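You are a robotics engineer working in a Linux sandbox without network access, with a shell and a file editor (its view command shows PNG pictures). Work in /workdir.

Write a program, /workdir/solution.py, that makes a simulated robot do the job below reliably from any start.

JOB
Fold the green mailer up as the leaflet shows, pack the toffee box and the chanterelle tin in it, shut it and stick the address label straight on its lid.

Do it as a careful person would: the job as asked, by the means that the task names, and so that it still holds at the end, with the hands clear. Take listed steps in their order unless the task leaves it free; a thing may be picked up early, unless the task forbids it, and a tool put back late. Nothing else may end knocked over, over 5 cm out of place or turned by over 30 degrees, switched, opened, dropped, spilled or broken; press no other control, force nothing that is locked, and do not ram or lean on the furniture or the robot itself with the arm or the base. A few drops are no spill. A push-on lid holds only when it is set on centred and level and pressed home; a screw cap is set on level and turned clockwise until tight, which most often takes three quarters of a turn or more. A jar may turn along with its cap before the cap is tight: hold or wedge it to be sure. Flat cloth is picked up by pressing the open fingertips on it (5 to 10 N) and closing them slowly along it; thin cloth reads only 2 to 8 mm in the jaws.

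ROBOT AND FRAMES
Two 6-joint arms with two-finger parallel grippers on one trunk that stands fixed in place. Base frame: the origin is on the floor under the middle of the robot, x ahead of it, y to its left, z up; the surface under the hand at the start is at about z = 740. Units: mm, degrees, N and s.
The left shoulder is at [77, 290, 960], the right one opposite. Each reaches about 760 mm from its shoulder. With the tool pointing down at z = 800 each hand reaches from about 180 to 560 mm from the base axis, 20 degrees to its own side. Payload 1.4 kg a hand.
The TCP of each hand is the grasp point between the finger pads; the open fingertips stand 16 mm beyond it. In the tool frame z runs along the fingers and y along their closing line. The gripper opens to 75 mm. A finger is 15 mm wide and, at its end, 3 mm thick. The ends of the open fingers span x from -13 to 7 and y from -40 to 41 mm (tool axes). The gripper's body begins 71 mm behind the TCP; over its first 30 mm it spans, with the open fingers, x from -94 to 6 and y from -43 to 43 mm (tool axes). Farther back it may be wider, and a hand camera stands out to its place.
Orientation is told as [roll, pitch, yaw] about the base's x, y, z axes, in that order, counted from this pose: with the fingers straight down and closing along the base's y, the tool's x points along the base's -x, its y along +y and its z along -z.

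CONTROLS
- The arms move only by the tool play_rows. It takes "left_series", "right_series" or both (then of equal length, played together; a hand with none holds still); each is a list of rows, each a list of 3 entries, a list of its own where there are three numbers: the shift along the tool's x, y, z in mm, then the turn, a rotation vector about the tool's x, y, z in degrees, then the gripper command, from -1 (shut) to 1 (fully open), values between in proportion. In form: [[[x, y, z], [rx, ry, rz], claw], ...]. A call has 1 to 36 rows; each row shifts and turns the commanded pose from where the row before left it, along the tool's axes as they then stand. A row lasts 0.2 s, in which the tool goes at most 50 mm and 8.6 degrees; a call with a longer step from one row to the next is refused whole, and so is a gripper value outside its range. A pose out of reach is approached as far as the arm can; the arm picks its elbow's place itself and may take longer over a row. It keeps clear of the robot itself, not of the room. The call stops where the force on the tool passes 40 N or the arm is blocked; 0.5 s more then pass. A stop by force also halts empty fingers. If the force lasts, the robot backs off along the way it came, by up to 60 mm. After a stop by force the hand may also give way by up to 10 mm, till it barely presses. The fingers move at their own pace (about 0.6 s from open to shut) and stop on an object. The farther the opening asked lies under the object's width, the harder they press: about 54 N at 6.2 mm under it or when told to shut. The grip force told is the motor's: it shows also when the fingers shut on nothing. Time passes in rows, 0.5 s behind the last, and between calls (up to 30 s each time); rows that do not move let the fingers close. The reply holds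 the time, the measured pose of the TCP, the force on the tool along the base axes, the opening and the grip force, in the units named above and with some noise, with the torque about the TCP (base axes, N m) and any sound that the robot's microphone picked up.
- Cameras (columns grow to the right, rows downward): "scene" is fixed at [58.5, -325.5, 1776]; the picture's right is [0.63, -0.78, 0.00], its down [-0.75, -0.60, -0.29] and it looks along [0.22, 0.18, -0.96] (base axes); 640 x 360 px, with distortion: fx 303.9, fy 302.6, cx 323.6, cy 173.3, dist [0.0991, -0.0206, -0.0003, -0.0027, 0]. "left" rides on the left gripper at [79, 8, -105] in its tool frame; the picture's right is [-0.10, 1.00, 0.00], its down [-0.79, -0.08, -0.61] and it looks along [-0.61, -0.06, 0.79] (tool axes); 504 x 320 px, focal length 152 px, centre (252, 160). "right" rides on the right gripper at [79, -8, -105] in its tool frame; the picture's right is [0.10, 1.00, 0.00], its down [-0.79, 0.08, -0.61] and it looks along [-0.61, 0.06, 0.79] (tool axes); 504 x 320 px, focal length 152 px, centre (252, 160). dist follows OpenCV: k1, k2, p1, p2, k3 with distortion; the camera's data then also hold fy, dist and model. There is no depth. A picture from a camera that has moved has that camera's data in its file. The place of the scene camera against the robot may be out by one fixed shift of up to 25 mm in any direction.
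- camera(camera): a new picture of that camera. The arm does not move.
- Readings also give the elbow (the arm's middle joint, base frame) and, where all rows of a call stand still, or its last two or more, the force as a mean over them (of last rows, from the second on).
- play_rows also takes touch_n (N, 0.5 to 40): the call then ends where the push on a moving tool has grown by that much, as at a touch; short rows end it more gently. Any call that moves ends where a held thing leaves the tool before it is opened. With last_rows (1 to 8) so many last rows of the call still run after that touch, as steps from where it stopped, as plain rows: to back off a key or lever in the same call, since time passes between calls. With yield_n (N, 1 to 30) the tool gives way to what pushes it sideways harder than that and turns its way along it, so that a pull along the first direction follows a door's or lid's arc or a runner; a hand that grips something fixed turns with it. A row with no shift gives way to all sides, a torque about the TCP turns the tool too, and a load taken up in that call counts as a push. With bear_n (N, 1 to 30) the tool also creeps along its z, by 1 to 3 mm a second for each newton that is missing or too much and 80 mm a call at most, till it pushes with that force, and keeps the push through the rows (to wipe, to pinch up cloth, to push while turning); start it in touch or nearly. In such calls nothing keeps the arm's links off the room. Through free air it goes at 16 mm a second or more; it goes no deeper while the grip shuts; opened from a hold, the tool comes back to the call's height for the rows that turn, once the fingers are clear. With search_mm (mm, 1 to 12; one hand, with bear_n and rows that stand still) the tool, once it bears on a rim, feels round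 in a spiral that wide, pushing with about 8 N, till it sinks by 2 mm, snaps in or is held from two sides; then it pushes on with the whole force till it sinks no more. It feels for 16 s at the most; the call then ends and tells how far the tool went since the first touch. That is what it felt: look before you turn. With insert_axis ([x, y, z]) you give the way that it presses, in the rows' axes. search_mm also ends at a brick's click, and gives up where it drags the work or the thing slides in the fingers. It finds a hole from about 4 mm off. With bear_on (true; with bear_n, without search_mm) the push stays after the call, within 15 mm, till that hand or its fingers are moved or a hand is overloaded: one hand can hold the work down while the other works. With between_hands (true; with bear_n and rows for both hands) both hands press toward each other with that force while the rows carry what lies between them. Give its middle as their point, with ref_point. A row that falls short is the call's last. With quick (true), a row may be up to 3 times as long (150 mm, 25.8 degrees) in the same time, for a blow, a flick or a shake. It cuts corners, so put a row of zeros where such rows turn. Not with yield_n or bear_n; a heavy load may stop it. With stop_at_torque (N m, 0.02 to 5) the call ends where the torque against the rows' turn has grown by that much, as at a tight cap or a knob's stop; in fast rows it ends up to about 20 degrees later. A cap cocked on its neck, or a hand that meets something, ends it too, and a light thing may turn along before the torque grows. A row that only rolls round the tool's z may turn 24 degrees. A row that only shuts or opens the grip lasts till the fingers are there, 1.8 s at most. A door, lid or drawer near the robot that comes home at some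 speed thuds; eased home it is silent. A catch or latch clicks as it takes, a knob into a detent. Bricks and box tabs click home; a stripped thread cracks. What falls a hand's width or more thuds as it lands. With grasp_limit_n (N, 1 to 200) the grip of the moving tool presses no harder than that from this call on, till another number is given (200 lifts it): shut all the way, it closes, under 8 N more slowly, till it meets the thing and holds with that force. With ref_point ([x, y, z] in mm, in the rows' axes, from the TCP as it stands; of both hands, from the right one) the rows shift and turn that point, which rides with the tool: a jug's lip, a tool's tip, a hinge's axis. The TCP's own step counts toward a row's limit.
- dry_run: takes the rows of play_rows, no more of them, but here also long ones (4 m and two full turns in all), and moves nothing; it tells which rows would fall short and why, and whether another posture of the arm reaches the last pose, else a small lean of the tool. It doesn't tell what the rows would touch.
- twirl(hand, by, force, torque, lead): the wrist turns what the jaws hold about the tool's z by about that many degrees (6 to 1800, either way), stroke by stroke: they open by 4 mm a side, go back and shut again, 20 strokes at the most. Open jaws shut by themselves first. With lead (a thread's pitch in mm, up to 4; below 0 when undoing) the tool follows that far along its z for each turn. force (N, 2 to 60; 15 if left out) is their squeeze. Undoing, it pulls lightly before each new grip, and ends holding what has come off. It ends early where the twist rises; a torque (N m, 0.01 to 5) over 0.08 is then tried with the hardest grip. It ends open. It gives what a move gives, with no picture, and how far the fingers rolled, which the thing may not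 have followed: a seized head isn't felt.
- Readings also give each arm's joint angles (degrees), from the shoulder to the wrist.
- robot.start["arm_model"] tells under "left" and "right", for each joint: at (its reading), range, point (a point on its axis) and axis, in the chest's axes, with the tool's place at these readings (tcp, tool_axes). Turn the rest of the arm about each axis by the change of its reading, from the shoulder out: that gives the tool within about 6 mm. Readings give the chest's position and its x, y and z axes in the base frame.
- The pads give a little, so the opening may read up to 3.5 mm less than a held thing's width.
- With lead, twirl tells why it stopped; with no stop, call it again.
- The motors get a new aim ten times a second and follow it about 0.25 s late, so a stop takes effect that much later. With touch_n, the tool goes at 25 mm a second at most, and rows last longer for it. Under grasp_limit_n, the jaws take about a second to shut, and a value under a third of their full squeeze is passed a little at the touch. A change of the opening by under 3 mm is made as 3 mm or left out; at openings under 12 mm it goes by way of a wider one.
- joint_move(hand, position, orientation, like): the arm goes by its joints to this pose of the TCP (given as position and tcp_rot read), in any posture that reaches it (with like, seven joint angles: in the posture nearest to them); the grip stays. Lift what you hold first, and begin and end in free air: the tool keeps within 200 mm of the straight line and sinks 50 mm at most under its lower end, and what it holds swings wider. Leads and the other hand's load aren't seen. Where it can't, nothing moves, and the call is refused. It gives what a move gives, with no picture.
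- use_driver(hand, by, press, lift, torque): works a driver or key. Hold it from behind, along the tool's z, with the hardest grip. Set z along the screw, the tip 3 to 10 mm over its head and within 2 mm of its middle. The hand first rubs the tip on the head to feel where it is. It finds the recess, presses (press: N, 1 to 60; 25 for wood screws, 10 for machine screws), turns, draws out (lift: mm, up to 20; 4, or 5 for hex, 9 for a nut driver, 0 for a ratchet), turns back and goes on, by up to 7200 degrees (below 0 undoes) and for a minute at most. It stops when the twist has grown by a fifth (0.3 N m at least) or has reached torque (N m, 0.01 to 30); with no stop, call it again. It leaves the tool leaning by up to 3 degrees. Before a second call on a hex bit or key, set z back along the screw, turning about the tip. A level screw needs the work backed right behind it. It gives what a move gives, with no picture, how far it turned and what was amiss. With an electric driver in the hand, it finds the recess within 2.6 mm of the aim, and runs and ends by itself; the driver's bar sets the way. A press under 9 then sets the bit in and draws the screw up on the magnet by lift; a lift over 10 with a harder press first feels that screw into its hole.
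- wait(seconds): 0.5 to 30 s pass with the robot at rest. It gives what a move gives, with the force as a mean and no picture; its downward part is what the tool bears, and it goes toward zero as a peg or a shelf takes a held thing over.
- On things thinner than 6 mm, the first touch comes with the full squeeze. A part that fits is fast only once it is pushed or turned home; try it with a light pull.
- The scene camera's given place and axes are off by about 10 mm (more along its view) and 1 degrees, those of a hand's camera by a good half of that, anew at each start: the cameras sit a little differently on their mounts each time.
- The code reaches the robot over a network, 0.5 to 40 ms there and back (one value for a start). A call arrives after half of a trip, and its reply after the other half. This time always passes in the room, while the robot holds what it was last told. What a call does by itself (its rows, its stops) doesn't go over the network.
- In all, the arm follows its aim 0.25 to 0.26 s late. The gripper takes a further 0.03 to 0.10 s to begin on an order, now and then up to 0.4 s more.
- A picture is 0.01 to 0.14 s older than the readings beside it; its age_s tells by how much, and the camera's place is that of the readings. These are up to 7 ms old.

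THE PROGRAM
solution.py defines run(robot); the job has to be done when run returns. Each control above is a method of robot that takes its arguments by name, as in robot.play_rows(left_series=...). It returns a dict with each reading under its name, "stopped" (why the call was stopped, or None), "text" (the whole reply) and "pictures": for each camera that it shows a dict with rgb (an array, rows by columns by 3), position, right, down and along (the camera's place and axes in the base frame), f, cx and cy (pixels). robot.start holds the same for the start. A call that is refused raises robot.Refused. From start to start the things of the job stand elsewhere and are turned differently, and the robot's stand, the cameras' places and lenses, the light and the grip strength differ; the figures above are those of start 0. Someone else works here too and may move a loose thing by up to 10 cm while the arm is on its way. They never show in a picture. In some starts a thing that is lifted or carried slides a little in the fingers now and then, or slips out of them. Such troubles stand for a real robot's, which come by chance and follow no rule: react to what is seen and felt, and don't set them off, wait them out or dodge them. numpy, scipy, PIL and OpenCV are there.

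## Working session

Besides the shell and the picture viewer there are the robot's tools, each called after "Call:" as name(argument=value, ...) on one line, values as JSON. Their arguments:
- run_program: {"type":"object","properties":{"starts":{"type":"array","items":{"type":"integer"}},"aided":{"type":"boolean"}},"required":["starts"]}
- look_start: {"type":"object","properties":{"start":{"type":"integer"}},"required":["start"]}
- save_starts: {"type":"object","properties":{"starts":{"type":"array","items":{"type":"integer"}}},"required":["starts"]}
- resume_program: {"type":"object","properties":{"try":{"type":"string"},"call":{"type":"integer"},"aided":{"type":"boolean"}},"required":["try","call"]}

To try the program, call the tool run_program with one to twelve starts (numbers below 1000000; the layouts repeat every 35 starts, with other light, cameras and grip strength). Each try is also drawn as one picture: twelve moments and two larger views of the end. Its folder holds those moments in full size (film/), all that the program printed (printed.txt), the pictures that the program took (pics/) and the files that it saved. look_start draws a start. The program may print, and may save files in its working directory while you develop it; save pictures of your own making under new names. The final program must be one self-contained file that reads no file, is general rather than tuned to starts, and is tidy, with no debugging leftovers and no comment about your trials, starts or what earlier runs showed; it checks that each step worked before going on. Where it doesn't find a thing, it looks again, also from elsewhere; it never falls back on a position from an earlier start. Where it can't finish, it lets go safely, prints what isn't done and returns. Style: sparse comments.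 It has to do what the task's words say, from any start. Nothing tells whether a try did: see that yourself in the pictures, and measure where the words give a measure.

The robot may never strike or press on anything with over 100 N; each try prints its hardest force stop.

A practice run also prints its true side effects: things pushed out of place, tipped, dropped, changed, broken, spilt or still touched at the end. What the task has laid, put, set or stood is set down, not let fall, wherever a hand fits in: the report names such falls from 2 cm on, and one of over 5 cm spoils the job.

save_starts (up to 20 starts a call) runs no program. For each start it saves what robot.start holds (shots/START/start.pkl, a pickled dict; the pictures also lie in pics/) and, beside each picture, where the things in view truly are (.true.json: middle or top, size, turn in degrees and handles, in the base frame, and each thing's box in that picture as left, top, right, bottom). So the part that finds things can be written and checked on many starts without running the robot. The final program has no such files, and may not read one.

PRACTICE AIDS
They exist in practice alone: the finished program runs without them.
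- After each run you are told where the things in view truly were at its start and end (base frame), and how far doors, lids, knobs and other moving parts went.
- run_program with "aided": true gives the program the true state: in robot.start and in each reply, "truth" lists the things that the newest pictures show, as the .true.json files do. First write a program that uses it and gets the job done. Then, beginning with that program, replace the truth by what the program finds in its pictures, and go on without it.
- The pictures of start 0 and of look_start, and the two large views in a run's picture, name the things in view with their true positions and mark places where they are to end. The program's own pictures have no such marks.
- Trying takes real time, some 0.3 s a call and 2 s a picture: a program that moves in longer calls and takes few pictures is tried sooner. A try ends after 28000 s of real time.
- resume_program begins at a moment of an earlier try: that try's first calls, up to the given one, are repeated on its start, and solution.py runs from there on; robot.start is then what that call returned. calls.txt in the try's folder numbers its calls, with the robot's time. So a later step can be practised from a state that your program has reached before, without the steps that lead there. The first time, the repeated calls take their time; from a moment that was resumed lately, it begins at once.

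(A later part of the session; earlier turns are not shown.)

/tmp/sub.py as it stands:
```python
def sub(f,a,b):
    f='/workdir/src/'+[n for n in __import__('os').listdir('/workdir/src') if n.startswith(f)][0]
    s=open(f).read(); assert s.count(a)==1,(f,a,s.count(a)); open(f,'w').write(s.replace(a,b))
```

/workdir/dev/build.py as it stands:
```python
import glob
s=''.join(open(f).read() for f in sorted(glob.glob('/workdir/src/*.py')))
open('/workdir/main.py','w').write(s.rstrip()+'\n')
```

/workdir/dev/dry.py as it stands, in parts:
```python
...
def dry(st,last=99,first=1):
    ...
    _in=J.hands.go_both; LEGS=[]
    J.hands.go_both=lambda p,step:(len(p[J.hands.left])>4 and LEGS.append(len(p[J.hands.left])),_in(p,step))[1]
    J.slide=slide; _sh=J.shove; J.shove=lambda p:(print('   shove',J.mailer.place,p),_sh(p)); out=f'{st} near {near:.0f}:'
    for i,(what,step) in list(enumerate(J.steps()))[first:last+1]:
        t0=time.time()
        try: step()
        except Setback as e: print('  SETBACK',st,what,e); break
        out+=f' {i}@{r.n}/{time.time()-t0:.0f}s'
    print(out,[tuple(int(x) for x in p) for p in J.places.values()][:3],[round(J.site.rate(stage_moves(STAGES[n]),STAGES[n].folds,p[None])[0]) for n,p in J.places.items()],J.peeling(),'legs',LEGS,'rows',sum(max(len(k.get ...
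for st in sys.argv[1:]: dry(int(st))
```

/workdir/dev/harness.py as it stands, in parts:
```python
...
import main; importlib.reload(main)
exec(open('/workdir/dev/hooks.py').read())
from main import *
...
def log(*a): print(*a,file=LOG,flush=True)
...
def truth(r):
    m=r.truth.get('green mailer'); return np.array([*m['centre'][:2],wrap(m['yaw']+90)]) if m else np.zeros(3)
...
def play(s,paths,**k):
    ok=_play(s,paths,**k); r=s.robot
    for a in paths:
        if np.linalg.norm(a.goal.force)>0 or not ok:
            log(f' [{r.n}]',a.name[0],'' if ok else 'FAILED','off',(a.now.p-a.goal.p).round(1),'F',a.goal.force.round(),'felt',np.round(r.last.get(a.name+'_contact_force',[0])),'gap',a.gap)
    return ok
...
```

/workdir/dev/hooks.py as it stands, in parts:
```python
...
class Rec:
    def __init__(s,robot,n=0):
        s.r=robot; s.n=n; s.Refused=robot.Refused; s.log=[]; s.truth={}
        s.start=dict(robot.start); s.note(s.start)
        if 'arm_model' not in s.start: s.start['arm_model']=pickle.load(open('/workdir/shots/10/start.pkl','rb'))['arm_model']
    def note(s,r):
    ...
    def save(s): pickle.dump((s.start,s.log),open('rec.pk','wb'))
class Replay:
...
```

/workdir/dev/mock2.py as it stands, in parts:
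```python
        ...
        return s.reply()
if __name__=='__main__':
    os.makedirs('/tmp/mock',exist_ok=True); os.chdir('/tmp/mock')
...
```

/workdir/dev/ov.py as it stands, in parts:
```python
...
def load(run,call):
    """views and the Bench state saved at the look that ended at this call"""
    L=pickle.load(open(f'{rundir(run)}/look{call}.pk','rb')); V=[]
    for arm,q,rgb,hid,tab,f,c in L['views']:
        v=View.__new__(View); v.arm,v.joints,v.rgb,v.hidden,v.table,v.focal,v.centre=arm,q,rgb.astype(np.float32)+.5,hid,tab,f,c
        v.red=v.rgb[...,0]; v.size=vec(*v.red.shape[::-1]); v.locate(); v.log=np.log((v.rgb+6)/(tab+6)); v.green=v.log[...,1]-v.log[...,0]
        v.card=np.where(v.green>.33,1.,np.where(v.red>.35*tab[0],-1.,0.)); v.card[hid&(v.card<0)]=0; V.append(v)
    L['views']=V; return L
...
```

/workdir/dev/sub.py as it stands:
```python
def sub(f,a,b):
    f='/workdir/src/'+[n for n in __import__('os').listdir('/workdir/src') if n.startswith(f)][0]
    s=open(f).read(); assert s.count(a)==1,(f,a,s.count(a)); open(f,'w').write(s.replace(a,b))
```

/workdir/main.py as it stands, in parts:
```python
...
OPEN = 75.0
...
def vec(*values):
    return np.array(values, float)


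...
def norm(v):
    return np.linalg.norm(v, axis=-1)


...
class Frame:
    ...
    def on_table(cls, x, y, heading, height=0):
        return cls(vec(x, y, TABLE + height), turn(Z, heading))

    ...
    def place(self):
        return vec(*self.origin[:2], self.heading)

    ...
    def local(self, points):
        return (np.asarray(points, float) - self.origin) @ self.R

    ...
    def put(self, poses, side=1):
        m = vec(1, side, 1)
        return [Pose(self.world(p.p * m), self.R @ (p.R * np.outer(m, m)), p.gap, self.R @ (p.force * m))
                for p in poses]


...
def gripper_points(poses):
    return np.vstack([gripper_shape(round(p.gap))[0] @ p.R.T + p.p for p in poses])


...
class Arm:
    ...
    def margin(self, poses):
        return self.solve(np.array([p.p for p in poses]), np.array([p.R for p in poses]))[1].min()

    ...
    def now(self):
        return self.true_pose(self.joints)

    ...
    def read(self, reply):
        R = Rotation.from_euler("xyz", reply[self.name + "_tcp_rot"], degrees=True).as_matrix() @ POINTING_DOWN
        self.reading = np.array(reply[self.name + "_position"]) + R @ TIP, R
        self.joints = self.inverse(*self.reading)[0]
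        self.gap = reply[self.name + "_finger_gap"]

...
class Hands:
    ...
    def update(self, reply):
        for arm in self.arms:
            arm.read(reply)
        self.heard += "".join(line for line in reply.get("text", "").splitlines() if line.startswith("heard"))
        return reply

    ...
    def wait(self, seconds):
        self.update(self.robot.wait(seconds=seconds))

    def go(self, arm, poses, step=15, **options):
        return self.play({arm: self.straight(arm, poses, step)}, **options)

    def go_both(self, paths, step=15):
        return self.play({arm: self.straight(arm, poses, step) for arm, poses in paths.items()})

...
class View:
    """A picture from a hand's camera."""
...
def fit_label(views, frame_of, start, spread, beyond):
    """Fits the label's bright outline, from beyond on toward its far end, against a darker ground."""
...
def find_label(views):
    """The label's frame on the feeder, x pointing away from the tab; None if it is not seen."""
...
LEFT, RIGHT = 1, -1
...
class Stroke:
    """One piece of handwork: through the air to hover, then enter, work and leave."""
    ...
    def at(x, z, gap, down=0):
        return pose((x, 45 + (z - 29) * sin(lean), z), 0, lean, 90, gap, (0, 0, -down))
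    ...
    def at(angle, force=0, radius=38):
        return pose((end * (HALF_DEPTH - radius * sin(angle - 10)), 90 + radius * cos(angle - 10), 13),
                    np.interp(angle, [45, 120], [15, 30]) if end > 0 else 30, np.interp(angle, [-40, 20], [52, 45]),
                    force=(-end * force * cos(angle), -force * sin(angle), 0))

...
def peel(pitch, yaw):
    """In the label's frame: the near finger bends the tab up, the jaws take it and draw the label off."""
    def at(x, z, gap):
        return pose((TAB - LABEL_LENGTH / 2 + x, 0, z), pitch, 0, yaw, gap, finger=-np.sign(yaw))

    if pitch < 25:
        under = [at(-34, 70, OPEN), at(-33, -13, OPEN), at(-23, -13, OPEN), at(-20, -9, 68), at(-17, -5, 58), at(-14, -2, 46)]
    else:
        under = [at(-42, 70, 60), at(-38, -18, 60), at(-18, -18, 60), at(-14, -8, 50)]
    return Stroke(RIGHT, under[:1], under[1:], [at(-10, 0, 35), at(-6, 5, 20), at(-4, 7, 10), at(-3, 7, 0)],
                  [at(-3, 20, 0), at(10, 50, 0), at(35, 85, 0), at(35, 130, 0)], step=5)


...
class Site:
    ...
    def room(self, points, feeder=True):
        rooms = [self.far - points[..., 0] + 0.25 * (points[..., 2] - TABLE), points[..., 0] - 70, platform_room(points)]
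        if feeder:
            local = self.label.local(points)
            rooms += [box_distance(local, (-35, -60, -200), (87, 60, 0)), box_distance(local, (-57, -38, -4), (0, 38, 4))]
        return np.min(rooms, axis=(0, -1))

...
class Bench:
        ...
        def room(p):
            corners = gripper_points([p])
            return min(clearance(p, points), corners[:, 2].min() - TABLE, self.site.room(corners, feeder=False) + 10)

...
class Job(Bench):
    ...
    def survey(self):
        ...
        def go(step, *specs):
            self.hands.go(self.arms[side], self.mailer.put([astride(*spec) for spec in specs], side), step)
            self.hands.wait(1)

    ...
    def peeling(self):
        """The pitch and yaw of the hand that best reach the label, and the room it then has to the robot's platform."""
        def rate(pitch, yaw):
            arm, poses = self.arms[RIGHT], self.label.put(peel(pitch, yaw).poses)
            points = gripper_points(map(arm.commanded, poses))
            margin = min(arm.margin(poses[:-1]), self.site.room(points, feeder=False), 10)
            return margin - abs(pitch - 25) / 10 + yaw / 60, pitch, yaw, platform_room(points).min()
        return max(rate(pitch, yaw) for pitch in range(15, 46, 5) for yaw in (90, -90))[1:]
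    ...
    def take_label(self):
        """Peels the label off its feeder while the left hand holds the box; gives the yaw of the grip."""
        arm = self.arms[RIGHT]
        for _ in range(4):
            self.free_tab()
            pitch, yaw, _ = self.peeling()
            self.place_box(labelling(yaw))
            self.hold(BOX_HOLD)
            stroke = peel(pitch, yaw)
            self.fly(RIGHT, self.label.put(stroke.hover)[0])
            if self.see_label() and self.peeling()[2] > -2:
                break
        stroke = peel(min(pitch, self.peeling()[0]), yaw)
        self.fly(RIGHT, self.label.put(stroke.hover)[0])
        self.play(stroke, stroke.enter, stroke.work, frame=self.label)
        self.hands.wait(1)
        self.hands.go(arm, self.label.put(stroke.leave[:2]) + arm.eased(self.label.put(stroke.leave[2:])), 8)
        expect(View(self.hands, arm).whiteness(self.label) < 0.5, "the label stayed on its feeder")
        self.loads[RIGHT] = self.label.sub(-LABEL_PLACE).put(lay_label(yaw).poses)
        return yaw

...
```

```bash
cd /workdir; cat > /tmp/lh.py <<'E'
import sys; sys.path.insert(0,'/workdir')
import main; from main import *
exec(open('/workdir/dev/hooks.py').read())
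from multiprocessing import Pool
class Fake:
    def __init__(s,r): s.r=r
    def camera(s,camera): return s.r
def one(d):
    try:
        st,lg=pickle.load(open(d+'/rec.pk','rb'))
        if os.path.exists(d+'/step11.pk'):
            job,n,tr=pickle.load(open(d+'/step11.pk','rb'))
            if len(lg)<n: return d+' resumed'
        else:
            rp=Replay(d); job=Job(rp); job.survey(); n=rp.i
    except Exception as e: return d+' '+repr(e)[:50]
    H=job.hands; arm=H.right; last=None; out=''
    for i,(name,kw,r) in enumerate(lg):
        if name!='camera':
            if 'right_position' in r: H.update(r)
            if last and 'right_series' in kw and arm.gap<4 and norm(last[0].local(arm.now.p)-[-36,0,7])<25 and len(kw['right_series'])>15:
                f,x,c=last; t=f.local(arm.now.p)
                return f"{d[5:]:14s} {f.place.round()} h{x[3]-75:5.1f} dxy {f.local(vec(*x[:2],815))[:2].round(1)} {c} tip {(t-[-36,0,7]).round(1)} gap {arm.gap} F {r['right_contact_force']} pitch {np.degrees(np.arcsin(arm.now.R[:,2]@f.R[:,0])):.0f}"
        elif i>=n and kw['camera']=='right' and arm.gap>50:
            H.robot=Fake(r); v=View(H,arm); f=find_label([v])
            if f and norm(f.local(arm.now.p)[:2])<90:
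                x,c,s=fit_label([v],lambda x:Frame.on_table(*x),np.r_[f.place,75],(8,8,5,15),-28); last=(f,x,(int(c),round(float(s),2)))
    return d+' none'
if __name__=='__main__':
    ds=[d[:-7] for d in sorted(glob.glob('runs/*/rec.pk')) if int(d[5:8])>=int(sys.argv[1]) and (os.path.exists(d[:-7]+'/step12.pk') or d[5:8] in('111','112','113'))]
    with Pool(6) as p:
        for o in p.imap(one,ds): print(o,flush=True)
E
nproc; time OMP_NUM_THREADS=1 OPENBLAS_NUM_THREADS=1 python3 /tmp/lh.py 96
```

```text
2
099_start38    [ 478. -404.    9.] h  0.7 dxy [-0.5  0.2] (47, 1.0) tip [ 9.2 -0.6  6.7] gap 0.3 F [5.2, -0.8, 0.9] pitch 27
099_start47    [ 510. -367.   12.] h  0.6 dxy [-0.5  0.2] (47, 1.0) tip [ 6.8 -4.4  6.8] gap 0.3 F [3.5, -1.0, 1.8] pitch 27
099_start5     [ 397. -363.  -28.] h  1.0 dxy [-0.8 -0.3] (47, 1.0) tip [ 6.9 -1.8  7.3] gap 0.3 F [-0.9, 1.6, 7.5] pitch 27
100_start69    [ 603. -195.  -27.] h  2.3 dxy [-2.  -0.9] (47, 1.0) tip [5.  0.9 6.3] gap 1.0 F [5.0, 1.6, 3.6] pitch 37
101_start53    [ 602. -206.   25.] h  3.5 dxy [-2.5 -1.2] (47, 1.0) tip [ 8.5 -1.9  4.7] gap 0.2 F [0.8, 0.6, 7.0] pitch 27
101_start66    [ 548. -239.    1.] h  2.8 dxy [-2.2 -1.2] (47, 1.0) tip [ 9.7 -0.1  3.9] gap 0.4 F [5.5, 1.3, 0.6] pitch 27
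101_start85    [ 372. -267.   -5.] h  3.5 dxy [-2.6 -1. ] (47, 1.0) tip [7.5 1.1 6.2] gap 0.5 F [3.7, 0.0, 1.1] pitch 27
102_start39    [ 598. -343.   17.] h  4.6 dxy [-4.   0.9] (47, 1.0) tip [ 6.5 -4.5  6.4] gap 0.3 F [4.8, -0.5, 1.2] pitch 27
102_start41    [ 385. -303.   18.] h  0.5 dxy [-0.5 -0.2] (47, 1.0) tip [ 8.7 -0.8  6.3] gap 0.8 F [1.2, 3.9, 4.8] pitch 27
102_start44    [ 350. -352.   35.] h  4.2 dxy [-3.5  1. ] (47, 1.0) tip [ 6.2 -1.2  5.1] gap 0.4 F [2.5, 3.8, 1.8] pitch 27
102_start59    [ 549. -380.   18.] h  3.4 dxy [-2.9  1.1] (47, 1.0) tip [ 8.5 -3.8  4. ] gap 0.4 F [3.5, -0.9, 5.3] pitch 27
102_start62    [ 383. -370.  -39.] h  3.4 dxy [-2.6 -1.4] (47, 1.0) tip [ 6.  -2.9  7.1] gap 0.4 F [-2.0, 2.5, 10.9] pitch 27
103_start107   [ 478. -394.   38.] h  2.2 dxy [-1.9  0.6] (47, 1.0) tip [ 7.4 -2.5  6. ] gap 0.3 F [0.8, 1.5, 3.8] pitch 27
103_start112   [ 389. -425.  -16.] h  5.3 dxy [-4.  -1.9] (47, 1.0) tip [8.6 0.6 3.4] gap 0.2 F [5.4, -0.4, 0.9] pitch 27
103_start113   [ 434. -418.  -14.] h  0.9 dxy [-0.7 -0.4] (47, 1.0) tip [ 9.5 -0.   4.6] gap 0.3 F [7.1, -1.2, -1.0] pitch 27
103_start115   [ 567. -440.   14.] h  6.2 dxy [-5.2  1.6] (47, 1.0) tip [ 7.9 -2.6  2.7] gap 0.4 F [5.9, -1.7, 0.3] pitch 26
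103_start116   [ 301. -445.  -16.] h  0.2 dxy [-0.2  0. ] (47, 1.0) tip [ 7.7 -2.3  5.6] gap 2.8 F [-0.6, 4.8, 14.6] pitch 17
103_start118   [ 384. -430.   19.] h  3.8 dxy [-3.1  0.9] (47, 1.0) tip [ 6.  -0.7  6.9] gap 0.4 F [3.5, 0.7, 2.6] pitch 27
103_start121   [ 431. -360.  -34.] h  1.4 dxy [-1.1 -0.5] (47, 1.0) tip [ 8.  -1.7  4.8] gap 0.3 F [5.0, -2.1, 0.0] pitch 27
103_start124   [ 338. -479.   28.] h -2.3 dxy [ 2.  -0.9] (47, 1.0) tip [ 6.4 -1.4  5.8] gap 0.0 F [1.5, 1.4, 3.4] pitch 27
103_start125   [ 384. -333.    1.] h  0.6 dxy [-0.5 -0.2] (47, 1.0) tip [ 8.2 -1.   8.1] gap 0.2 F [-5.5, 2.1, 15.1] pitch 27
108_start127   [ 333. -421.   -3.] h  4.0 dxy [-2.2 -0.9] (47, 1.0) tip [ 8. -5.  7.] gap 1.5 F [3.0, -0.4, 0.2] pitch 17
108_start128   [ 532. -367.  -26.] h  3.2 dxy [-2.4 -0.7] (47, 1.0) tip [ 7.2 -1.6  5. ] gap 0.1 F [3.7, -2.0, -0.1] pitch 27
108_start130   [ 305. -311.  -15.] h  0.3 dxy [-0.3 -0.1] (47, 1.0) tip [8.4 0.8 6.3] gap 0.3 F [4.8, -1.2, 0.8] pitch 28
108_start131   [ 398. -387.   37.] h  3.8 dxy [-3.2  0.8] (47, 1.0) tip [6.2 0.6 4.8] gap 0.2 F [-1.1, 3.7, 0.6] pitch 27
108_start133   [ 553. -304.    7.] h  0.8 dxy [-0.6 -0.3] (47, 1.0) tip [ 9.9 -1.4  5.4] gap 0.3 F [3.0, 1.4, 3.6] pitch 27
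108_start134   [ 379. -208.   -0.] h -0.5 dxy [0.4 0.1] (47, 1.0) tip [ 8.5 -0.6  3.6] gap 0.3 F [2.5, 0.6, 3.6] pitch 27
108_start135   [ 306. -403.  -32.] h  3.4 dxy [-2.7 -1.4] (47, 1.0) tip [ 9.1 -0.5  5.3] gap 0.4 F [4.5, -2.3, -0.4] pitch 27
108_start137   [ 386. -331.  -18.] h  0.8 dxy [-0.5 -0.2] (47, 1.0) tip [ 8.9 -0.7  5.7] gap 0.2 F [2.5, -0.2, 2.2] pitch 27
108_start138   [ 558. -441.   21.] h  3.6 dxy [-3.   0.9] (47, 1.0) tip [ 5.9 -0.8  7.6] gap 0.3 F [1.9, -1.4, 6.0] pitch 27
108_start141   [ 274. -378.   -5.] h  0.1 dxy [-0.1 -0.1] (47, 1.0) tip [ 0.2 -0.9  1.2] gap 0.0 F [1.0, -1.1, -0.7] pitch 14
108_start161   [ 257. -241.   -2.] h  2.4 dxy [-1.4 -1. ] (47, 1.0) tip [10.7 -2.3  2.5] gap 0.4 F [1.2, -2.0, 2.8] pitch 18
111_start222   [ 512. -368.   12.] h  4.0 dxy [-2.4 -1.5] (47, 1.0) tip [ 6.3 -1.6  7.1] gap 1.7 F [-1.3, 1.7, 8.0] pitch 21
111_start257   [ 511. -367.   12.] h  0.7 dxy [-0.5  0.2] (47, 1.0) tip [10.4 -1.7  4.4] gap 0.3 F [5.0, -2.3, 2.5] pitch 23
111_start292   [ 513. -370.   12.] h  2.5 dxy [-1.6 -0.9] (47, 1.0) tip [-2.2 -0.  -1.2] gap 0.0 F [3.4, -0.6, -0.8] pitch 20
real	0m57.853s
user	1m37.555s
sys	0m14.021s
```

```bash
cd /workdir; cat > /tmp/pm.py <<'E'
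import sys; sys.path.insert(0,'/workdir')
import main; from main import *
exec(open('/workdir/dev/hooks.py').read())
seen=set()
for d in sorted(glob.glob('runs/*/step0.pk'),reverse=True):
    d=d[:-9]; s=int(d.split('start')[1])
    if s%35 in seen: continue
    try: job,n,tr=pickle.load(open(d+'/step0.pk','rb')); arm=job.hands.right; job.site.edges
    except Exception: continue
    seen.add(s%35); o=[]
    for yaw in (90,-90):
        for pitch in (15,20,25,30,35):
            poses=job.label.put(peel(pitch,yaw).poses); pts=gripper_points(map(arm.commanded,poses))
            o.append(f"{min(arm.margin(poses[:-1]),99):3.0f}/{min(job.site.room(pts,feeder=False),99):<3.0f}")
        o.append('|')
    print(f"{s%35:2d} {s:3d}",job.label.place.round(),job.peeling()[:2],' '.join(o))
E
python3 /tmp/pm.py | sort -n
```

```text
 0 140 [ 264. -416.  -24.] (15, 90)  17/-3   12/-8    5/-18   1/-23  -3/-27 |  19/-11  15/-14   8/-22   4/-25   1/-28 |
 1 141 [ 238. -360.  -15.] (15, 90)  11/-21   7/-23   2/-31  -1/-33  -3/-36 |  12/-25   9/-28   3/-35   1/-37  -1/-44 |
 2 107 [ 476. -395.   38.] (25, -90) -28/99  -30/99  -33/99  -35/99  -36/99  |  25/99   29/99   34/99   37/99   40/99  |
 3  38 [ 479. -405.   10.] (25, -90)   2/99    1/99    0/99   -0/99   -0/99  |  30/99   38/99   45/99   53/99   48/99  |
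 4  39 [ 596. -346.   18.] (25, -90)   7/99    7/99    6/99    6/99    6/99  |  -0/99    9/99   19/99   29/99   38/99  |
 5   5 [ 398. -361.  -27.] (25, 90)  41/99   41/99   34/99   29/90   25/80  |  16/89   15/84   14/73   14/66   13/58  |
 6  41 [ 385. -300.   18.] (25, 90)  14/89   13/84   12/72   11/63   10/55  |  42/99   37/99   30/93   26/83   22/74  |
 7 112 [ 388. -425.  -15.] (25, 90)  27/99   27/99   26/96   20/87   15/79  |  42/99   37/99   29/83   24/75   19/66  |
 8 113 [ 435. -415.  -14.] (25, 90)  30/99   31/99   31/99   30/99   25/99  |  39/99   39/99   38/99   33/99   27/99  |
 9  44 [ 347. -353.   35.] (25, -90) -27/42  -30/37  -36/26  -40/22  -44/15  |  36/79   38/72   40/52   39/43   38/35  |
10 115 [ 564. -441.   13.] (25, -90)   0/99   -0/99   -1/99   -1/99   -1/99  |   2/99   11/99   20/99   29/99   38/99  |
11 116 [ 301. -443.  -17.] (20, 90)  21/21   19/15   11/1     6/-3    2/-6  |  31/27   26/22   19/8    15/4    11/-0  |
12  47 [ 509. -368.   12.] (20, 90)   8/99    8/99    7/99    7/99    7/99  |  32/99   40/99   48/99   56/99   51/99  |
13 118 [ 383. -431.   20.] (25, -90) -18/84  -20/78  -24/66  -26/57  -28/49  |  35/99   40/99   43/88   45/78   45/68  |
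14  14 [ 340. -245.   14.] (25, 90)  27/41   22/35   14/21    9/17    4/13  |  28/65   24/59   16/46   11/42    6/35  |
15  85 [ 371. -264.   -4.] (25, 90)  37/90   32/85   24/72   20/65   15/56  |  25/81   25/76   18/63   13/57    8/48  |
16 121 [ 432. -357.  -33.] (25, 90)  38/99   45/99   44/99   40/99   36/99  |   6/99    5/99    4/99    3/96    3/88  |
17  17 [ 421. -360.   10.] (25, 90)  13/99   12/99   11/95   11/87   10/79  |  36/99   43/99   39/99   34/99   30/91  |
18  53 [ 601. -203.   26.] (25, 90)  10/90   16/93   15/99   15/99   16/99  |  -3/71    8/80   18/93   29/99   39/99  |
19 124 [ 340. -478.   28.] (25, -90) -44/45  -47/41  -53/34  -57/30  -60/28  |  30/80   31/72   32/54   32/48   32/42  |
20 125 [ 384. -330.    2.] (25, 90)  28/99   28/99   21/92   15/83   10/74  |  38/99   33/99   25/93   20/84   15/75  |
21 161 [ 216. -231.   -7.] (15, -90)  17/-34  16/-36  13/-43  12/-46  12/-47 |  -5/-31 -12/-32 -31/-39 -49/-45 -57/-57 |
22 127 [ 331. -419.   -3.] (15, 90)  10/54    9/49    7/36    6/32    4/23  |  35/50   31/45   25/32   21/27   17/18  |
23 128 [ 532. -363.  -27.] (25, 90)  25/99   34/99   43/99   48/99   48/99  |  12/99   12/99   11/99   11/99   11/99  |
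24  59 [ 549. -381.   16.] (25, -90)   4/99    4/99    3/99    3/99    3/99  |  17/99   27/99   36/99   45/99   55/99  |
25 130 [ 304. -308.  -14.] (25, 90)  23/31   19/25   13/12    9/7     6/3   |  17/10   13/4     6/-11   1/-15  -3/-19 |
26 131 [ 397. -389.   38.] (25, -90) -34/87  -36/82  -41/72  -44/64  -47/57  |  32/99   35/99   36/89   38/81   39/72  |
27  62 [ 383. -367.  -38.] (25, 90)  40/99   41/99   35/82   31/74   28/65  |   3/78    2/73   -1/63   -2/56   -3/48  |
28 133 [ 553. -300.    8.] (25, 90)  22/99   22/99   22/99   22/99   22/99  |  29/99   38/99   42/99   42/99   41/99  |
29 134 [ 380. -206.   -0.] (25, 90)  38/97   38/91   31/79   27/71   22/63  |  17/93   16/87   15/75   15/67   11/59  |
30 135 [ 305. -402.  -31.] (25, 90)  25/39   21/34   13/23    9/19    5/13  |  21/1    17/-4    9/-15   4/-19  -1/-24 |
31  66 [ 548. -239.    2.] (25, 90)  28/99   37/99   38/99   38/99   38/99  |  28/99   28/99   28/99   28/99   28/99  |
32 137 [ 387. -328.  -18.] (25, 90)  38/97   36/91   28/79   23/74   19/66  |  21/66   21/61   20/49   15/45   10/36  |
33 138 [ 558. -441.   22.] (25, -90) -10/99  -11/99  -12/99  -13/99  -13/99  |   0/99    8/99   16/99   24/99   32/99  |
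34  69 [ 599. -196.  -27.] (35, 90) -15/99   -7/99    1/99    9/99   17/99  | -11/99  -11/99  -12/99  -13/99  -12/99  |
```

```bash
cd /workdir; python3 - <<'E'
exec(open('/tmp/sub.py').read())
sub('c','''        under = [at(-34, 70, OPEN), at(-33, -13, OPEN), at(-23, -13, OPEN), at(-20, -9, 68), at(-17, -5, 58), at(-14, -2, 46)]
    else:
        under = [at(-42, 70, 60), at(-38, -18, 60), at(-18, -18, 60), at(-14, -8, 50)]
    return Stroke(RIGHT, under[:1], under[1:], [at(-10, 0, 35), at(-6, 5, 20), at(-4, 7, 10), at(-3, 7, 0)],
                  [at(-3, 20, 0), at(10, 50, 0), at(35, 85, 0), at(35, 130, 0)], step=5)
''','''        under = [at(-34, 70, OPEN), at(-33, -13, OPEN), at(-19, -13, OPEN), at(-18, -4, OPEN)]
        pinch = [at(-15, 5, 60), at(-9, 10, 40), at(-2, 12, 20), at(2, 12, 10), at(3, 12, 0)]
    else:
        under = [at(-42, 70, 60), at(-38, -18, 60), at(-18, -18, 60), at(-14, -8, 50)]
        pinch = [at(-10, 0, 35), at(-6, 5, 20), at(-4, 7, 10), at(-3, 7, 0)]
    return Stroke(RIGHT, under[:1], under[1:], pinch, [at(-3, 20, 0), at(10, 50, 0), at(35, 85, 0), at(35, 130, 0)], step=5)
''')
sub('f','''        self.play(stroke, stroke.enter, stroke.work, frame=self.label)
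        self.hands.wait(1)
''','''        if not self.hands.go(arm, self.label.put(stroke.enter + stroke.work), stroke.step):  # the tab may cling to a finger
            self.hands.go_both({arm: self.label.put(stroke.leave[:1]), self.arms[LEFT]: [self.arms[LEFT].goal]}, 3)
        self.hands.wait(1)
''')
sub('f','return margin - abs(pitch - 25) / 10 + yaw / 60,','return margin - abs(pitch - 25) / 10 - 5 * (pitch < 25) + yaw / 60,')
E
python3 dev/build.py
cat > solution.py <<'E'
exec(open('/workdir/dev/harness.py').read())
def run(robot):
    try: run2(robot)
    except Setback as e: print(e)
def run2(robot):
    r=Rec(robot); job=Job(r); RR[0]=r
    job.survey(); arm=job.arms[RIGHT]; H=job.hands
    def tr(w):
        t=r.truth.get('label feeder'); l=r.truth['address label']; log(w,'feeder',t and (t['centre'],t['yaw']),'label',l['centre'],l['yaw'],l['foot_top_z'],'tip',job.label.local(arm.now.p).round(),arm.gap)
    job.place_box=lambda s:0; job.hold=lambda s:0; tr('start')
    yaw=job.peeling()[1]; job.peeling=lambda:(15,yaw,10)
    try:
        job.take_label(); tr('taken')
    finally:
        tr('end'); r.save()
E
```

```text
(no output)
```

Call:
run_program(starts=[292,222,116,127,130,135,14,85,44,124,137,125], aided=true)

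```text
start 292: the program ran to its end; ended at 68 s after 34 calls; force stops 0; side effects: parcel label is still touched; picture: runs/112_start292/film.png
truly, at the start (base frame, mm): green mailer middle [516.0, 137.0, 741.0], turned 165.0 degrees; toffee box middle [545.0, 323.0, 749.0], turned -148.0 degrees; green mailer inside top [515.0, 133.0, 743.0], turned 165.0 degrees; chanterelle tin middle [365.0, 365.0, 749.0], turned 71.0 degrees; address label middle [533.0, -354.0, 815.0], turned -76.0 degrees; green mailer right inner wall middle [332.0, 187.0, 741.0], turned to 0.0 degrees (shut 90.0, open 0.0); green mailer right wall top middle [364.0, 179.0, 741.0], turned to -0.0 degrees (shut 90.0, open 0.0); green mailer right outer wall middle [397.0, 170.0, 741.0], turned to -0.0 degrees (shut 90.0, open 0.0); green mailer right front ear middle [428.0, 250.0, 741.0], turned to -0.0 degrees (shut 90.0, open 0.0); green mailer right lid wing middle [370.0, -3.0, 741.0], turned to 0.0 degrees (shut 90.0, open 0.0); green mailer right back ear middle [383.0, 85.0, 741.0], turned to 0.0 degrees (shut 90.0, open 0.0); green mailer tuck flap middle [449.0, -108.0, 741.0], turned to -0.0 degrees (shut 90.0, open 0.0); green mailer lid middle [471.0, -30.0, 741.0], turned to -0.0 degrees (shut 90.0, open 0.0); green mailer front wall middle [539.0, 220.0, 741.0], turned to 0.0 degrees (shut 90.0, open 0.0); green mailer back wall middle [493.0, 53.0, 741.0], turned to -0.0 degrees (shut 90.0, open 0.0); green mailer left lid wing middle [571.0, -58.0, 741.0], turned to 0.0 degrees (shut 90.0, open 0.0)
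truly, at the end (base frame, mm): green mailer middle [516.0, 137.0, 741.0], turned 165.0 degrees; toffee box middle [545.0, 323.0, 749.0], turned -148.0 degrees; green mailer inside top [515.0, 133.0, 743.0], turned 165.0 degrees; chanterelle tin middle [365.0, 365.0, 749.0], turned 71.0 degrees; address label middle [540.0, -350.0, 912.0], turned -75.0 degrees; green mailer right inner wall middle [332.0, 187.0, 741.0], turned to 0.0 degrees (shut 90.0, open 0.0); green mailer right wall top middle [364.0, 179.0, 741.0], turned to -0.0 degrees (shut 90.0, open 0.0); green mailer right outer wall middle [397.0, 170.0, 741.0], turned to -0.0 degrees (shut 90.0, open 0.0); label feeder middle [558.0, -347.0, 777.0], turned -76.0 degrees; green mailer right back ear middle [383.0, 85.0, 741.0], turned to 0.0 degrees (shut 90.0, open 0.0); green mailer right front ear middle [428.0, 250.0, 741.0], turned to -0.0 degrees (shut 90.0, open 0.0); green mailer right lid wing middle [370.0, -3.0, 741.0], turned to 0.0 degrees (shut 90.0, open 0.0); green mailer back wall middle [493.0, 53.0, 741.0], turned to -0.0 degrees (shut 90.0, open 0.0); flower wreath middle [510.0, -573.0, 818.0], turned -90.0 degrees; green mailer front wall middle [539.0, 220.0, 741.0], turned to 0.0 degrees (shut 90.0, open 0.0); green mailer lid middle [471.0, -30.0, 741.0], turned to -0.0 degrees (shut 90.0, open 0.0)
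truly, parts that move: green mailer right inner wall turns from 90 (shut) to 0 (open) degrees: 0 at the start, 0 to 0 on the way, 0 at the end; green mailer right wall top turns from 90 (shut) to 0 (open) degrees: -0 at the start, -0 to -0 on the way, -0 at the end; green mailer right outer wall turns from 90 (shut) to 0 (open) degrees: -0 at the start, -0 to -0 on the way, -0 at the end; green mailer right front ear turns from 90 (shut) to 0 (open) degrees: -0 at the start, -0 to -0 on the way, -0 at the end; green mailer right lid wing turns from 90 (shut) to 0 (open) degrees: 0 at the start, 0 to 0 on the way, 0 at the end; green mailer right back ear turns from 90 (shut) to 0 (open) degrees: 0 at the start, 0 to 0 on the way, 0 at the end; green mailer tuck flap turns from 90 (shut) to 0 (open) degrees: -0 at the start, -0 to -0 on the way, -0 at the end; green mailer lid turns from 90 (shut) to 0 (open) degrees: -0 at the start, -0 to -0 on the way, -0 at the end

start 222: the program ran to its end; ended at 67 s after 34 calls; force stops 0; side effects: parcel label is still touched; picture: runs/112_start222/film.png
truly, at the start (base frame, mm): green mailer middle [516.0, 137.0, 741.0], turned 165.0 degrees; toffee box middle [545.0, 323.0, 749.0], turned -148.0 degrees; green mailer inside top [515.0, 133.0, 743.0], turned 165.0 degrees; chanterelle tin middle [365.0, 365.0, 749.0], turned 71.0 degrees; address label middle [533.0, -354.0, 815.0], turned -76.0 degrees; green mailer right lid wing middle [370.0, -3.0, 741.0], turned to 0.0 degrees (shut 90.0, open 0.0); green mailer right back ear middle [383.0, 85.0, 741.0], turned to 0.0 degrees (shut 90.0, open 0.0); green mailer right inner wall middle [332.0, 187.0, 741.0], turned to 0.0 degrees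 (shut 90.0, open 0.0); green mailer right wall top middle [364.0, 179.0, 741.0], turned to -0.0 degrees (shut 90.0, open 0.0); green mailer tuck flap middle [449.0, -108.0, 741.0], turned to -0.0 degrees (shut 90.0, open 0.0); green mailer lid middle [471.0, -30.0, 741.0], turned to -0.0 degrees (shut 90.0, open 0.0); green mailer right outer wall middle [397.0, 170.0, 741.0], turned to -0.0 degrees (shut 90.0, open 0.0); green mailer right front ear middle [428.0, 250.0, 741.0], turned to -0.0 degrees (shut 90.0, open 0.0); green mailer back wall middle [493.0, 53.0, 741.0], turned to -0.0 degrees (shut 90.0, open 0.0); green mailer front wall middle [539.0, 220.0, 741.0], turned to 0.0 degrees (shut 90.0, open 0.0); green mailer left lid wing middle [571.0, -58.0, 741.0], turned to 0.0 degrees (shut 90.0, open 0.0)
truly, at the end (base frame, mm): green mailer middle [516.0, 137.0, 741.0], turned 165.0 degrees; toffee box middle [545.0, 323.0, 749.0], turned -148.0 degrees; green mailer inside top [515.0, 133.0, 743.0], turned 165.0 degrees; chanterelle tin middle [365.0, 365.0, 749.0], turned 71.0 degrees; address label middle [541.0, -350.0, 912.0], turned -75.0 degrees; green mailer right inner wall middle [332.0, 187.0, 741.0], turned to 0.0 degrees (shut 90.0, open 0.0); green mailer right wall top middle [364.0, 179.0, 741.0], turned to -0.0 degrees (shut 90.0, open 0.0); green mailer right outer wall middle [397.0, 170.0, 741.0], turned to -0.0 degrees (shut 90.0, open 0.0); label feeder middle [558.0, -347.0, 777.0], turned -76.0 degrees; green mailer right back ear middle [383.0, 85.0, 741.0], turned to 0.0 degrees (shut 90.0, open 0.0); green mailer right front ear middle [428.0, 250.0, 741.0], turned to -0.0 degrees (shut 90.0, open 0.0); green mailer right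 lid wing middle [370.0, -3.0, 741.0], turned to 0.0 degrees (shut 90.0, open 0.0); green mailer back wall middle [493.0, 53.0, 741.0], turned to -0.0 degrees (shut 90.0, open 0.0); flower wreath middle [510.0, -573.0, 818.0], turned -90.0 degrees; green mailer front wall middle [539.0, 220.0, 741.0], turned to 0.0 degrees (shut 90.0, open 0.0); green mailer lid middle [471.0, -30.0, 741.0], turned to -0.0 degrees (shut 90.0, open 0.0)
truly, parts that move: green mailer right lid wing turns from 90 (shut) to 0 (open) degrees: 0 at the start, 0 to 0 on the way, 0 at the end; green mailer right back ear turns from 90 (shut) to 0 (open) degrees: 0 at the start, 0 to 0 on the way, 0 at the end; green mailer right inner wall turns from 90 (shut) to 0 (open) degrees: 0 at the start, 0 to 0 on the way, 0 at the end; green mailer right wall top turns from 90 (shut) to 0 (open) degrees: -0 at the start, -0 to -0 on the way, -0 at the end; green mailer tuck flap turns from 90 (shut) to 0 (open) degrees: -0 at the start, -0 to -0 on the way, -0 at the end; green mailer lid turns from 90 (shut) to 0 (open) degrees: -0 at the start, -0 to -0 on the way, -0 at the end; green mailer right outer wall turns from 90 (shut) to 0 (open) degrees: -0 at the start, -0 to -0 on the way, -0 at the end; green mailer right front ear turns from 90 (shut) to 0 (open) degrees: -0 at the start, -0 to -0 on the way, -0 at the end

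start 116: the program ran to its end; ended at 72 s after 34 calls; force stops 0; side effects: parcel label is still touched; picture: runs/112_start116/film.png
truly, at the start (base frame, mm): green mailer middle [368.0, -53.0, 741.0], turned -170.0 degrees; toffee box middle [458.0, 122.0, 749.0], turned -166.0 degrees; green mailer inside top [369.0, -57.0, 743.0], turned -170.0 degrees; chanterelle tin middle [310.0, 124.0, 749.0], turned -162.0 degrees; address label middle [299.0, -443.0, 815.0], turned -107.0 degrees; green mailer lid middle [399.0, -223.0, 741.0], turned to -0.0 degrees (shut 90.0, open 0.0); green mailer back wall middle [384.0, -139.0, 741.0], turned to -0.0 degrees (shut 90.0, open 0.0); green mailer right lid wing middle [297.0, -243.0, 741.0], turned to 0.0 degrees (shut 90.0, open 0.0); green mailer right back ear middle [271.0, -158.0, 741.0], turned to 0.0 degrees (shut 90.0, open 0.0); green mailer tuck flap middle [414.0, -303.0, 741.0], turned to -0.0 degrees (shut 90.0, open 0.0); green mailer right outer wall middle [246.0, -76.0, 741.0], turned to -0.0 degrees (shut 90.0, open 0.0); green mailer left lid wing middle [502.0, -204.0, 741.0], turned to 0.0 degrees (shut 90.0, open 0.0); green mailer left back ear middle [497.0, -117.0, 741.0], turned to 0.0 degrees (shut 90.0, open 0.0); green mailer right wall top middle [213.0, -82.0, 741.0], turned to -0.0 degrees (shut 90.0, open 0.0); green mailer right inner wall middle [180.0, -88.0, 741.0], turned to -0.0 degrees (shut 90.0, open 0.0); green mailer left outer wall middle [490.0, -31.0, 741.0], turned to -0.0 degrees (shut 90.0, open 0.0)
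truly, at the end (base frame, mm): green mailer middle [368.0, -53.0, 741.0], turned -170.0 degrees; toffee box middle [458.0, 122.0, 749.0], turned -166.0 degrees; chanterelle tin middle [310.0, 124.0, 749.0], turned -162.0 degrees; address label middle [306.0, -447.0, 913.0], turned -107.0 degrees; label feeder middle [324.0, -451.0, 777.0], turned -107.0 degrees; green mailer front wall middle [352.0, 32.0, 741.0], turned to 0.0 degrees (shut 90.0, open 0.0); green mailer left front ear middle [465.0, 52.0, 741.0], turned to -0.0 degrees (shut 90.0, open 0.0); flower wreath middle [360.0, -623.0, 818.0], turned -90.0 degrees; green mailer right front ear middle [239.0, 10.0, 741.0], turned to -0.0 degrees (shut 90.0, open 0.0); green mailer tuck flap middle [414.0, -303.0, 741.0], turned to -0.0 degrees (shut 90.0, open 0.0); green mailer right lid wing middle [297.0, -243.0, 741.0], turned to 0.0 degrees (shut 90.0, open 0.0); green mailer left outer wall middle [490.0, -31.0, 741.0], turned to -0.0 degrees (shut 90.0, open 0.0); green mailer right outer wall middle [246.0, -76.0, 741.0], turned to -0.0 degrees (shut 90.0, open 0.0); green mailer left wall top middle [523.0, -25.0, 741.0], turned to 0.0 degrees (shut 90.0, open 0.0); green mailer right wall top middle [213.0, -82.0, 741.0], turned to -0.0 degrees (shut 90.0, open 0.0); green mailer lid middle [399.0, -223.0, 741.0], turned to -0.0 degrees (shut 90.0, open 0.0)
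truly, parts that move: green mailer lid turns from 90 (shut) to 0 (open) degrees: -0 at the start, -0 to -0 on the way, -0 at the end; green mailer back wall turns from 90 (shut) to 0 (open) degrees: -0 at the start, -0 to -0 on the way, -0 at the end; green mailer right lid wing turns from 90 (shut) to 0 (open) degrees: 0 at the start, 0 to 0 on the way, 0 at the end; green mailer right back ear turns from 90 (shut) to 0 (open) degrees: 0 at the start, 0 to 0 on the way, 0 at the end; green mailer tuck flap turns from 90 (shut) to 0 (open) degrees: -0 at the start, -0 to -0 on the way, -0 at the end; green mailer right outer wall turns from 90 (shut) to 0 (open) degrees: -0 at the start, -0 to -0 on the way, -0 at the end; green mailer left lid wing turns from 90 (shut) to 0 (open) degrees: 0 at the start, 0 to 0 on the way, 0 at the end; green mailer left back ear turns from 90 (shut) to 0 (open) degrees: 0 at the start, 0 to 0 on the way, 0 at the end

start 127: the program ran to its end; ended at 65 s after 34 calls; force stops 0; side effects: parcel label is still touched; picture: runs/112_start127/film.png
truly, at the start (base frame, mm): green mailer middle [460.0, -41.0, 742.0], turned -87.0 degrees; toffee box middle [387.0, 278.0, 749.0], turned 112.0 degrees; green mailer inside top [464.0, -41.0, 743.0], turned -87.0 degrees; chanterelle tin middle [277.0, 209.0, 749.0], turned 48.0 degrees; address label middle [337.0, -423.0, 815.0], turned -93.0 degrees; green mailer right front ear middle [381.0, -160.0, 742.0], turned to -0.0 degrees (shut 90.0, open 0.0); green mailer front wall middle [374.0, -46.0, 742.0], turned to 0.0 degrees (shut 90.0, open 0.0); green mailer right outer wall middle [467.0, -165.0, 742.0], turned to -0.0 degrees (shut 90.0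, open 0.0); green mailer left front ear middle [368.0, 69.0, 742.0], turned to -0.0 degrees (shut 90.0, open 0.0); green mailer right wall top middle [468.0, -199.0, 742.0], turned to 0.0 degrees (shut 90.0, open 0.0); green mailer right inner wall middle [470.0, -232.0, 742.0], turned to 0.0 degrees (shut 90.0, open 0.0); green mailer left inner wall middle [450.0, 150.0, 742.0], turned to -0.0 degrees (shut 90.0, open 0.0); green mailer left wall top middle [452.0, 117.0, 742.0], turned to -0.0 degrees (shut 90.0, open 0.0); green mailer left outer wall middle [454.0, 83.0, 742.0], turned to 0.0 degrees (shut 90.0, open 0.0); label feeder middle [363.0, -424.0, 777.0], turned -93.0 degrees; green mailer right back ear middle [552.0, -151.0, 742.0], turned to -0.0 degrees (shut 90.0, open 0.0)
truly, at the end (base frame, mm): green mailer middle [460.0, -41.0, 742.0], turned -87.0 degrees; toffee box middle [387.0, 278.0, 749.0], turned 112.0 degrees; green mailer inside top [464.0, -41.0, 743.0], turned -87.0 degrees; chanterelle tin middle [277.0, 209.0, 749.0], turned 48.0 degrees; address label middle [343.0, -422.0, 911.0], turned -94.0 degrees; label feeder middle [363.0, -424.0, 777.0], turned -93.0 degrees; green mailer left front ear middle [368.0, 69.0, 742.0], turned to -0.0 degrees (shut 90.0, open 0.0); green mailer left inner wall middle [450.0, 150.0, 742.0], turned to -0.0 degrees (shut 90.0, open 0.0); green mailer left wall top middle [452.0, 117.0, 742.0], turned to -0.0 degrees (shut 90.0, open 0.0); green mailer left outer wall middle [454.0, 83.0, 742.0], turned to 0.0 degrees (shut 90.0, open 0.0); flower wreath middle [410.0, -623.0, 818.0], turned -90.0 degrees; green mailer front wall middle [374.0, -46.0, 742.0], turned to 0.0 degrees (shut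 90.0, open 0.0); green mailer left back ear middle [540.0, 78.0, 742.0], turned to 0.0 degrees (shut 90.0, open 0.0); green mailer right inner wall middle [470.0, -232.0, 742.0], turned to 0.0 degrees (shut 90.0, open 0.0); green mailer back wall middle [547.0, -37.0, 742.0], turned to 0.0 degrees (shut 90.0, open 0.0); green mailer right wall top middle [468.0, -199.0, 742.0], turned to 0.0 degrees (shut 90.0, open 0.0)
truly, parts that move: green mailer right front ear turns from 90 (shut) to 0 (open) degrees: -0 at the start, -0 to -0 on the way, -0 at the end; green mailer front wall turns from 90 (shut) to 0 (open) degrees: 0 at the start, 0 to 0 on the way, 0 at the end; green mailer right outer wall turns from 90 (shut) to 0 (open) degrees: -0 at the start, -0 to -0 on the way, -0 at the end; green mailer left front ear turns from 90 (shut) to 0 (open) degrees: -0 at the start, -0 to -0 on the way, -0 at the end; green mailer right wall top turns from 90 (shut) to 0 (open) degrees: 0 at the start, 0 to 0 on the way, 0 at the end; green mailer right inner wall turns from 90 (shut) to 0 (open) degrees: 0 at the start, 0 to 0 on the way, 0 at the end; green mailer left inner wall turns from 90 (shut) to 0 (open) degrees: -0 at the start, -0 to -0 on the way, -0 at the end; green mailer left wall top turns from 90 (shut) to 0 (open) degrees: -0 at the start, -0 to -0 on the way, -0 at the end

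start 130: the program ran to its end; ended at 66 s after 34 calls; force stops 0; side effects: parcel label is still touched; picture: runs/112_start130/film.png
truly, at the start (base frame, mm): green mailer middle [322.0, 131.0, 741.0], turned -158.0 degrees; toffee box middle [463.0, 336.0, 749.0], turned -64.0 degrees; green mailer inside top [324.0, 128.0, 743.0], turned -158.0 degrees; chanterelle tin middle [288.0, 382.0, 749.0], turned -25.0 degrees; address label middle [314.0, -314.0, 815.0], turned -106.0 degrees; green mailer right back ear middle [248.0, 9.0, 741.0], turned to 0.0 degrees (shut 90.0, open 0.0); green mailer right lid wing middle [290.0, -68.0, 741.0], turned to 0.0 degrees (shut 90.0, open 0.0); green mailer front wall middle [290.0, 212.0, 741.0], turned to 0.0 degrees (shut 90.0, open 0.0); green mailer back wall middle [355.0, 51.0, 741.0], turned to -0.0 degrees (shut 90.0, open 0.0); green mailer right outer wall middle [207.0, 85.0, 741.0], turned to -0.0 degrees (shut 90.0, open 0.0); green mailer left front ear middle [397.0, 254.0, 741.0], turned to -0.0 degrees (shut 90.0, open 0.0); green mailer right wall top middle [176.0, 72.0, 741.0], turned to -0.0 degrees (shut 90.0, open 0.0); green mailer lid middle [387.0, -28.0, 741.0], turned to -0.0 degrees (shut 90.0, open 0.0); green mailer right inner wall middle [145.0, 60.0, 741.0], turned to -0.0 degrees (shut 90.0, open 0.0); green mailer left outer wall middle [437.0, 178.0, 741.0], turned to -0.0 degrees (shut 90.0, open 0.0); green mailer right front ear middle [184.0, 168.0, 741.0], turned to -0.0 degrees (shut 90.0, open 0.0)
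truly, at the end (base frame, mm): green mailer middle [322.0, 131.0, 741.0], turned -158.0 degrees; toffee box middle [463.0, 336.0, 749.0], turned -64.0 degrees; green mailer inside top [324.0, 128.0, 743.0], turned -158.0 degrees; chanterelle tin middle [288.0, 382.0, 749.0], turned -25.0 degrees; address label middle [322.0, -316.0, 911.0], turned -106.0 degrees; green mailer front wall middle [290.0, 212.0, 741.0], turned to 0.0 degrees (shut 90.0, open 0.0); label feeder middle [339.0, -321.0, 777.0], turned -106.0 degrees; green mailer left front ear middle [397.0, 254.0, 741.0], turned to -0.0 degrees (shut 90.0, open 0.0); green mailer left outer wall middle [437.0, 178.0, 741.0], turned to -0.0 degrees (shut 90.0, open 0.0); green mailer back wall middle [355.0, 51.0, 741.0], turned to -0.0 degrees (shut 90.0, open 0.0); green mailer left wall top middle [469.0, 191.0, 741.0], turned to 0.0 degrees (shut 90.0, open 0.0); green mailer right front ear middle [184.0, 168.0, 741.0], turned to -0.0 degrees (shut 90.0, open 0.0); green mailer left back ear middle [461.0, 95.0, 741.0], turned to 0.0 degrees (shut 90.0, open 0.0); green mailer right outer wall middle [207.0, 85.0, 741.0], turned to -0.0 degrees (shut 90.0, open 0.0); green mailer left inner wall middle [500.0, 203.0, 741.0], turned to 0.0 degrees (shut 90.0, open 0.0); green mailer right back ear middle [248.0, 9.0, 741.0], turned to 0.0 degrees (shut 90.0, open 0.0)
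truly, parts that move: green mailer right back ear turns from 90 (shut) to 0 (open) degrees: 0 at the start, 0 to 0 on the way, 0 at the end; green mailer right lid wing turns from 90 (shut) to 0 (open) degrees: 0 at the start, 0 to 0 on the way, 0 at the end; green mailer front wall turns from 90 (shut) to 0 (open) degrees: 0 at the start, 0 to 0 on the way, 0 at the end; green mailer back wall turns from 90 (shut) to 0 (open) degrees: -0 at the start, -0 to -0 on the way, -0 at the end; green mailer right outer wall turns from 90 (shut) to 0 (open) degrees: -0 at the start, -0 to -0 on the way, -0 at the end; green mailer left front ear turns from 90 (shut) to 0 (open) degrees: -0 at the start, -0 to -0 on the way, -0 at the end; green mailer right wall top turns from 90 (shut) to 0 (open) degrees: -0 at the start, -0 to -0 on the way, -0 at the end; green mailer lid turns from 90 (shut) to 0 (open) degrees: -0 at the start, -0 to -0 on the way, -0 at the end

start 135: the program ran to its end; ended at 64 s after 34 calls; force stops 0; side effects: parcel label is still touched; picture: runs/112_start135/film.png
truly, at the start (base frame, mm): green mailer middle [368.0, -82.0, 741.0], turned -97.0 degrees; toffee box middle [546.0, 130.0, 749.0], turned 142.0 degrees; green mailer inside top [372.0, -83.0, 743.0], turned -97.0 degrees; chanterelle tin middle [299.0, 189.0, 749.0], turned 34.0 degrees; address label middle [309.0, -405.0, 815.0], turned -121.0 degrees; green mailer right outer wall middle [354.0, -206.0, 741.0], turned to -0.0 degrees (shut 90.0, open 0.0); green mailer right wall top middle [350.0, -239.0, 741.0], turned to 0.0 degrees (shut 90.0, open 0.0); green mailer right inner wall middle [346.0, -272.0, 741.0], turned to 0.0 degrees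 (shut 90.0, open 0.0); green mailer right front ear middle [270.0, -187.0, 741.0], turned to -0.0 degrees (shut 90.0, open 0.0); green mailer right back ear middle [440.0, -206.0, 741.0], turned to 0.0 degrees (shut 90.0, open 0.0); green mailer left front ear middle [296.0, 42.0, 741.0], turned to -0.0 degrees (shut 90.0, open 0.0); green mailer front wall middle [282.0, -72.0, 741.0], turned to 0.0 degrees (shut 90.0, open 0.0); label feeder middle [331.0, -418.0, 777.0], turned -121.0 degrees; green mailer back wall middle [454.0, -92.0, 741.0], turned to -0.0 degrees (shut 90.0, open 0.0); green mailer left outer wall middle [382.0, 41.0, 741.0], turned to -0.0 degrees (shut 90.0, open 0.0); green mailer left wall top middle [386.0, 74.0, 741.0], turned to 0.0 degrees (shut 90.0, open 0.0)
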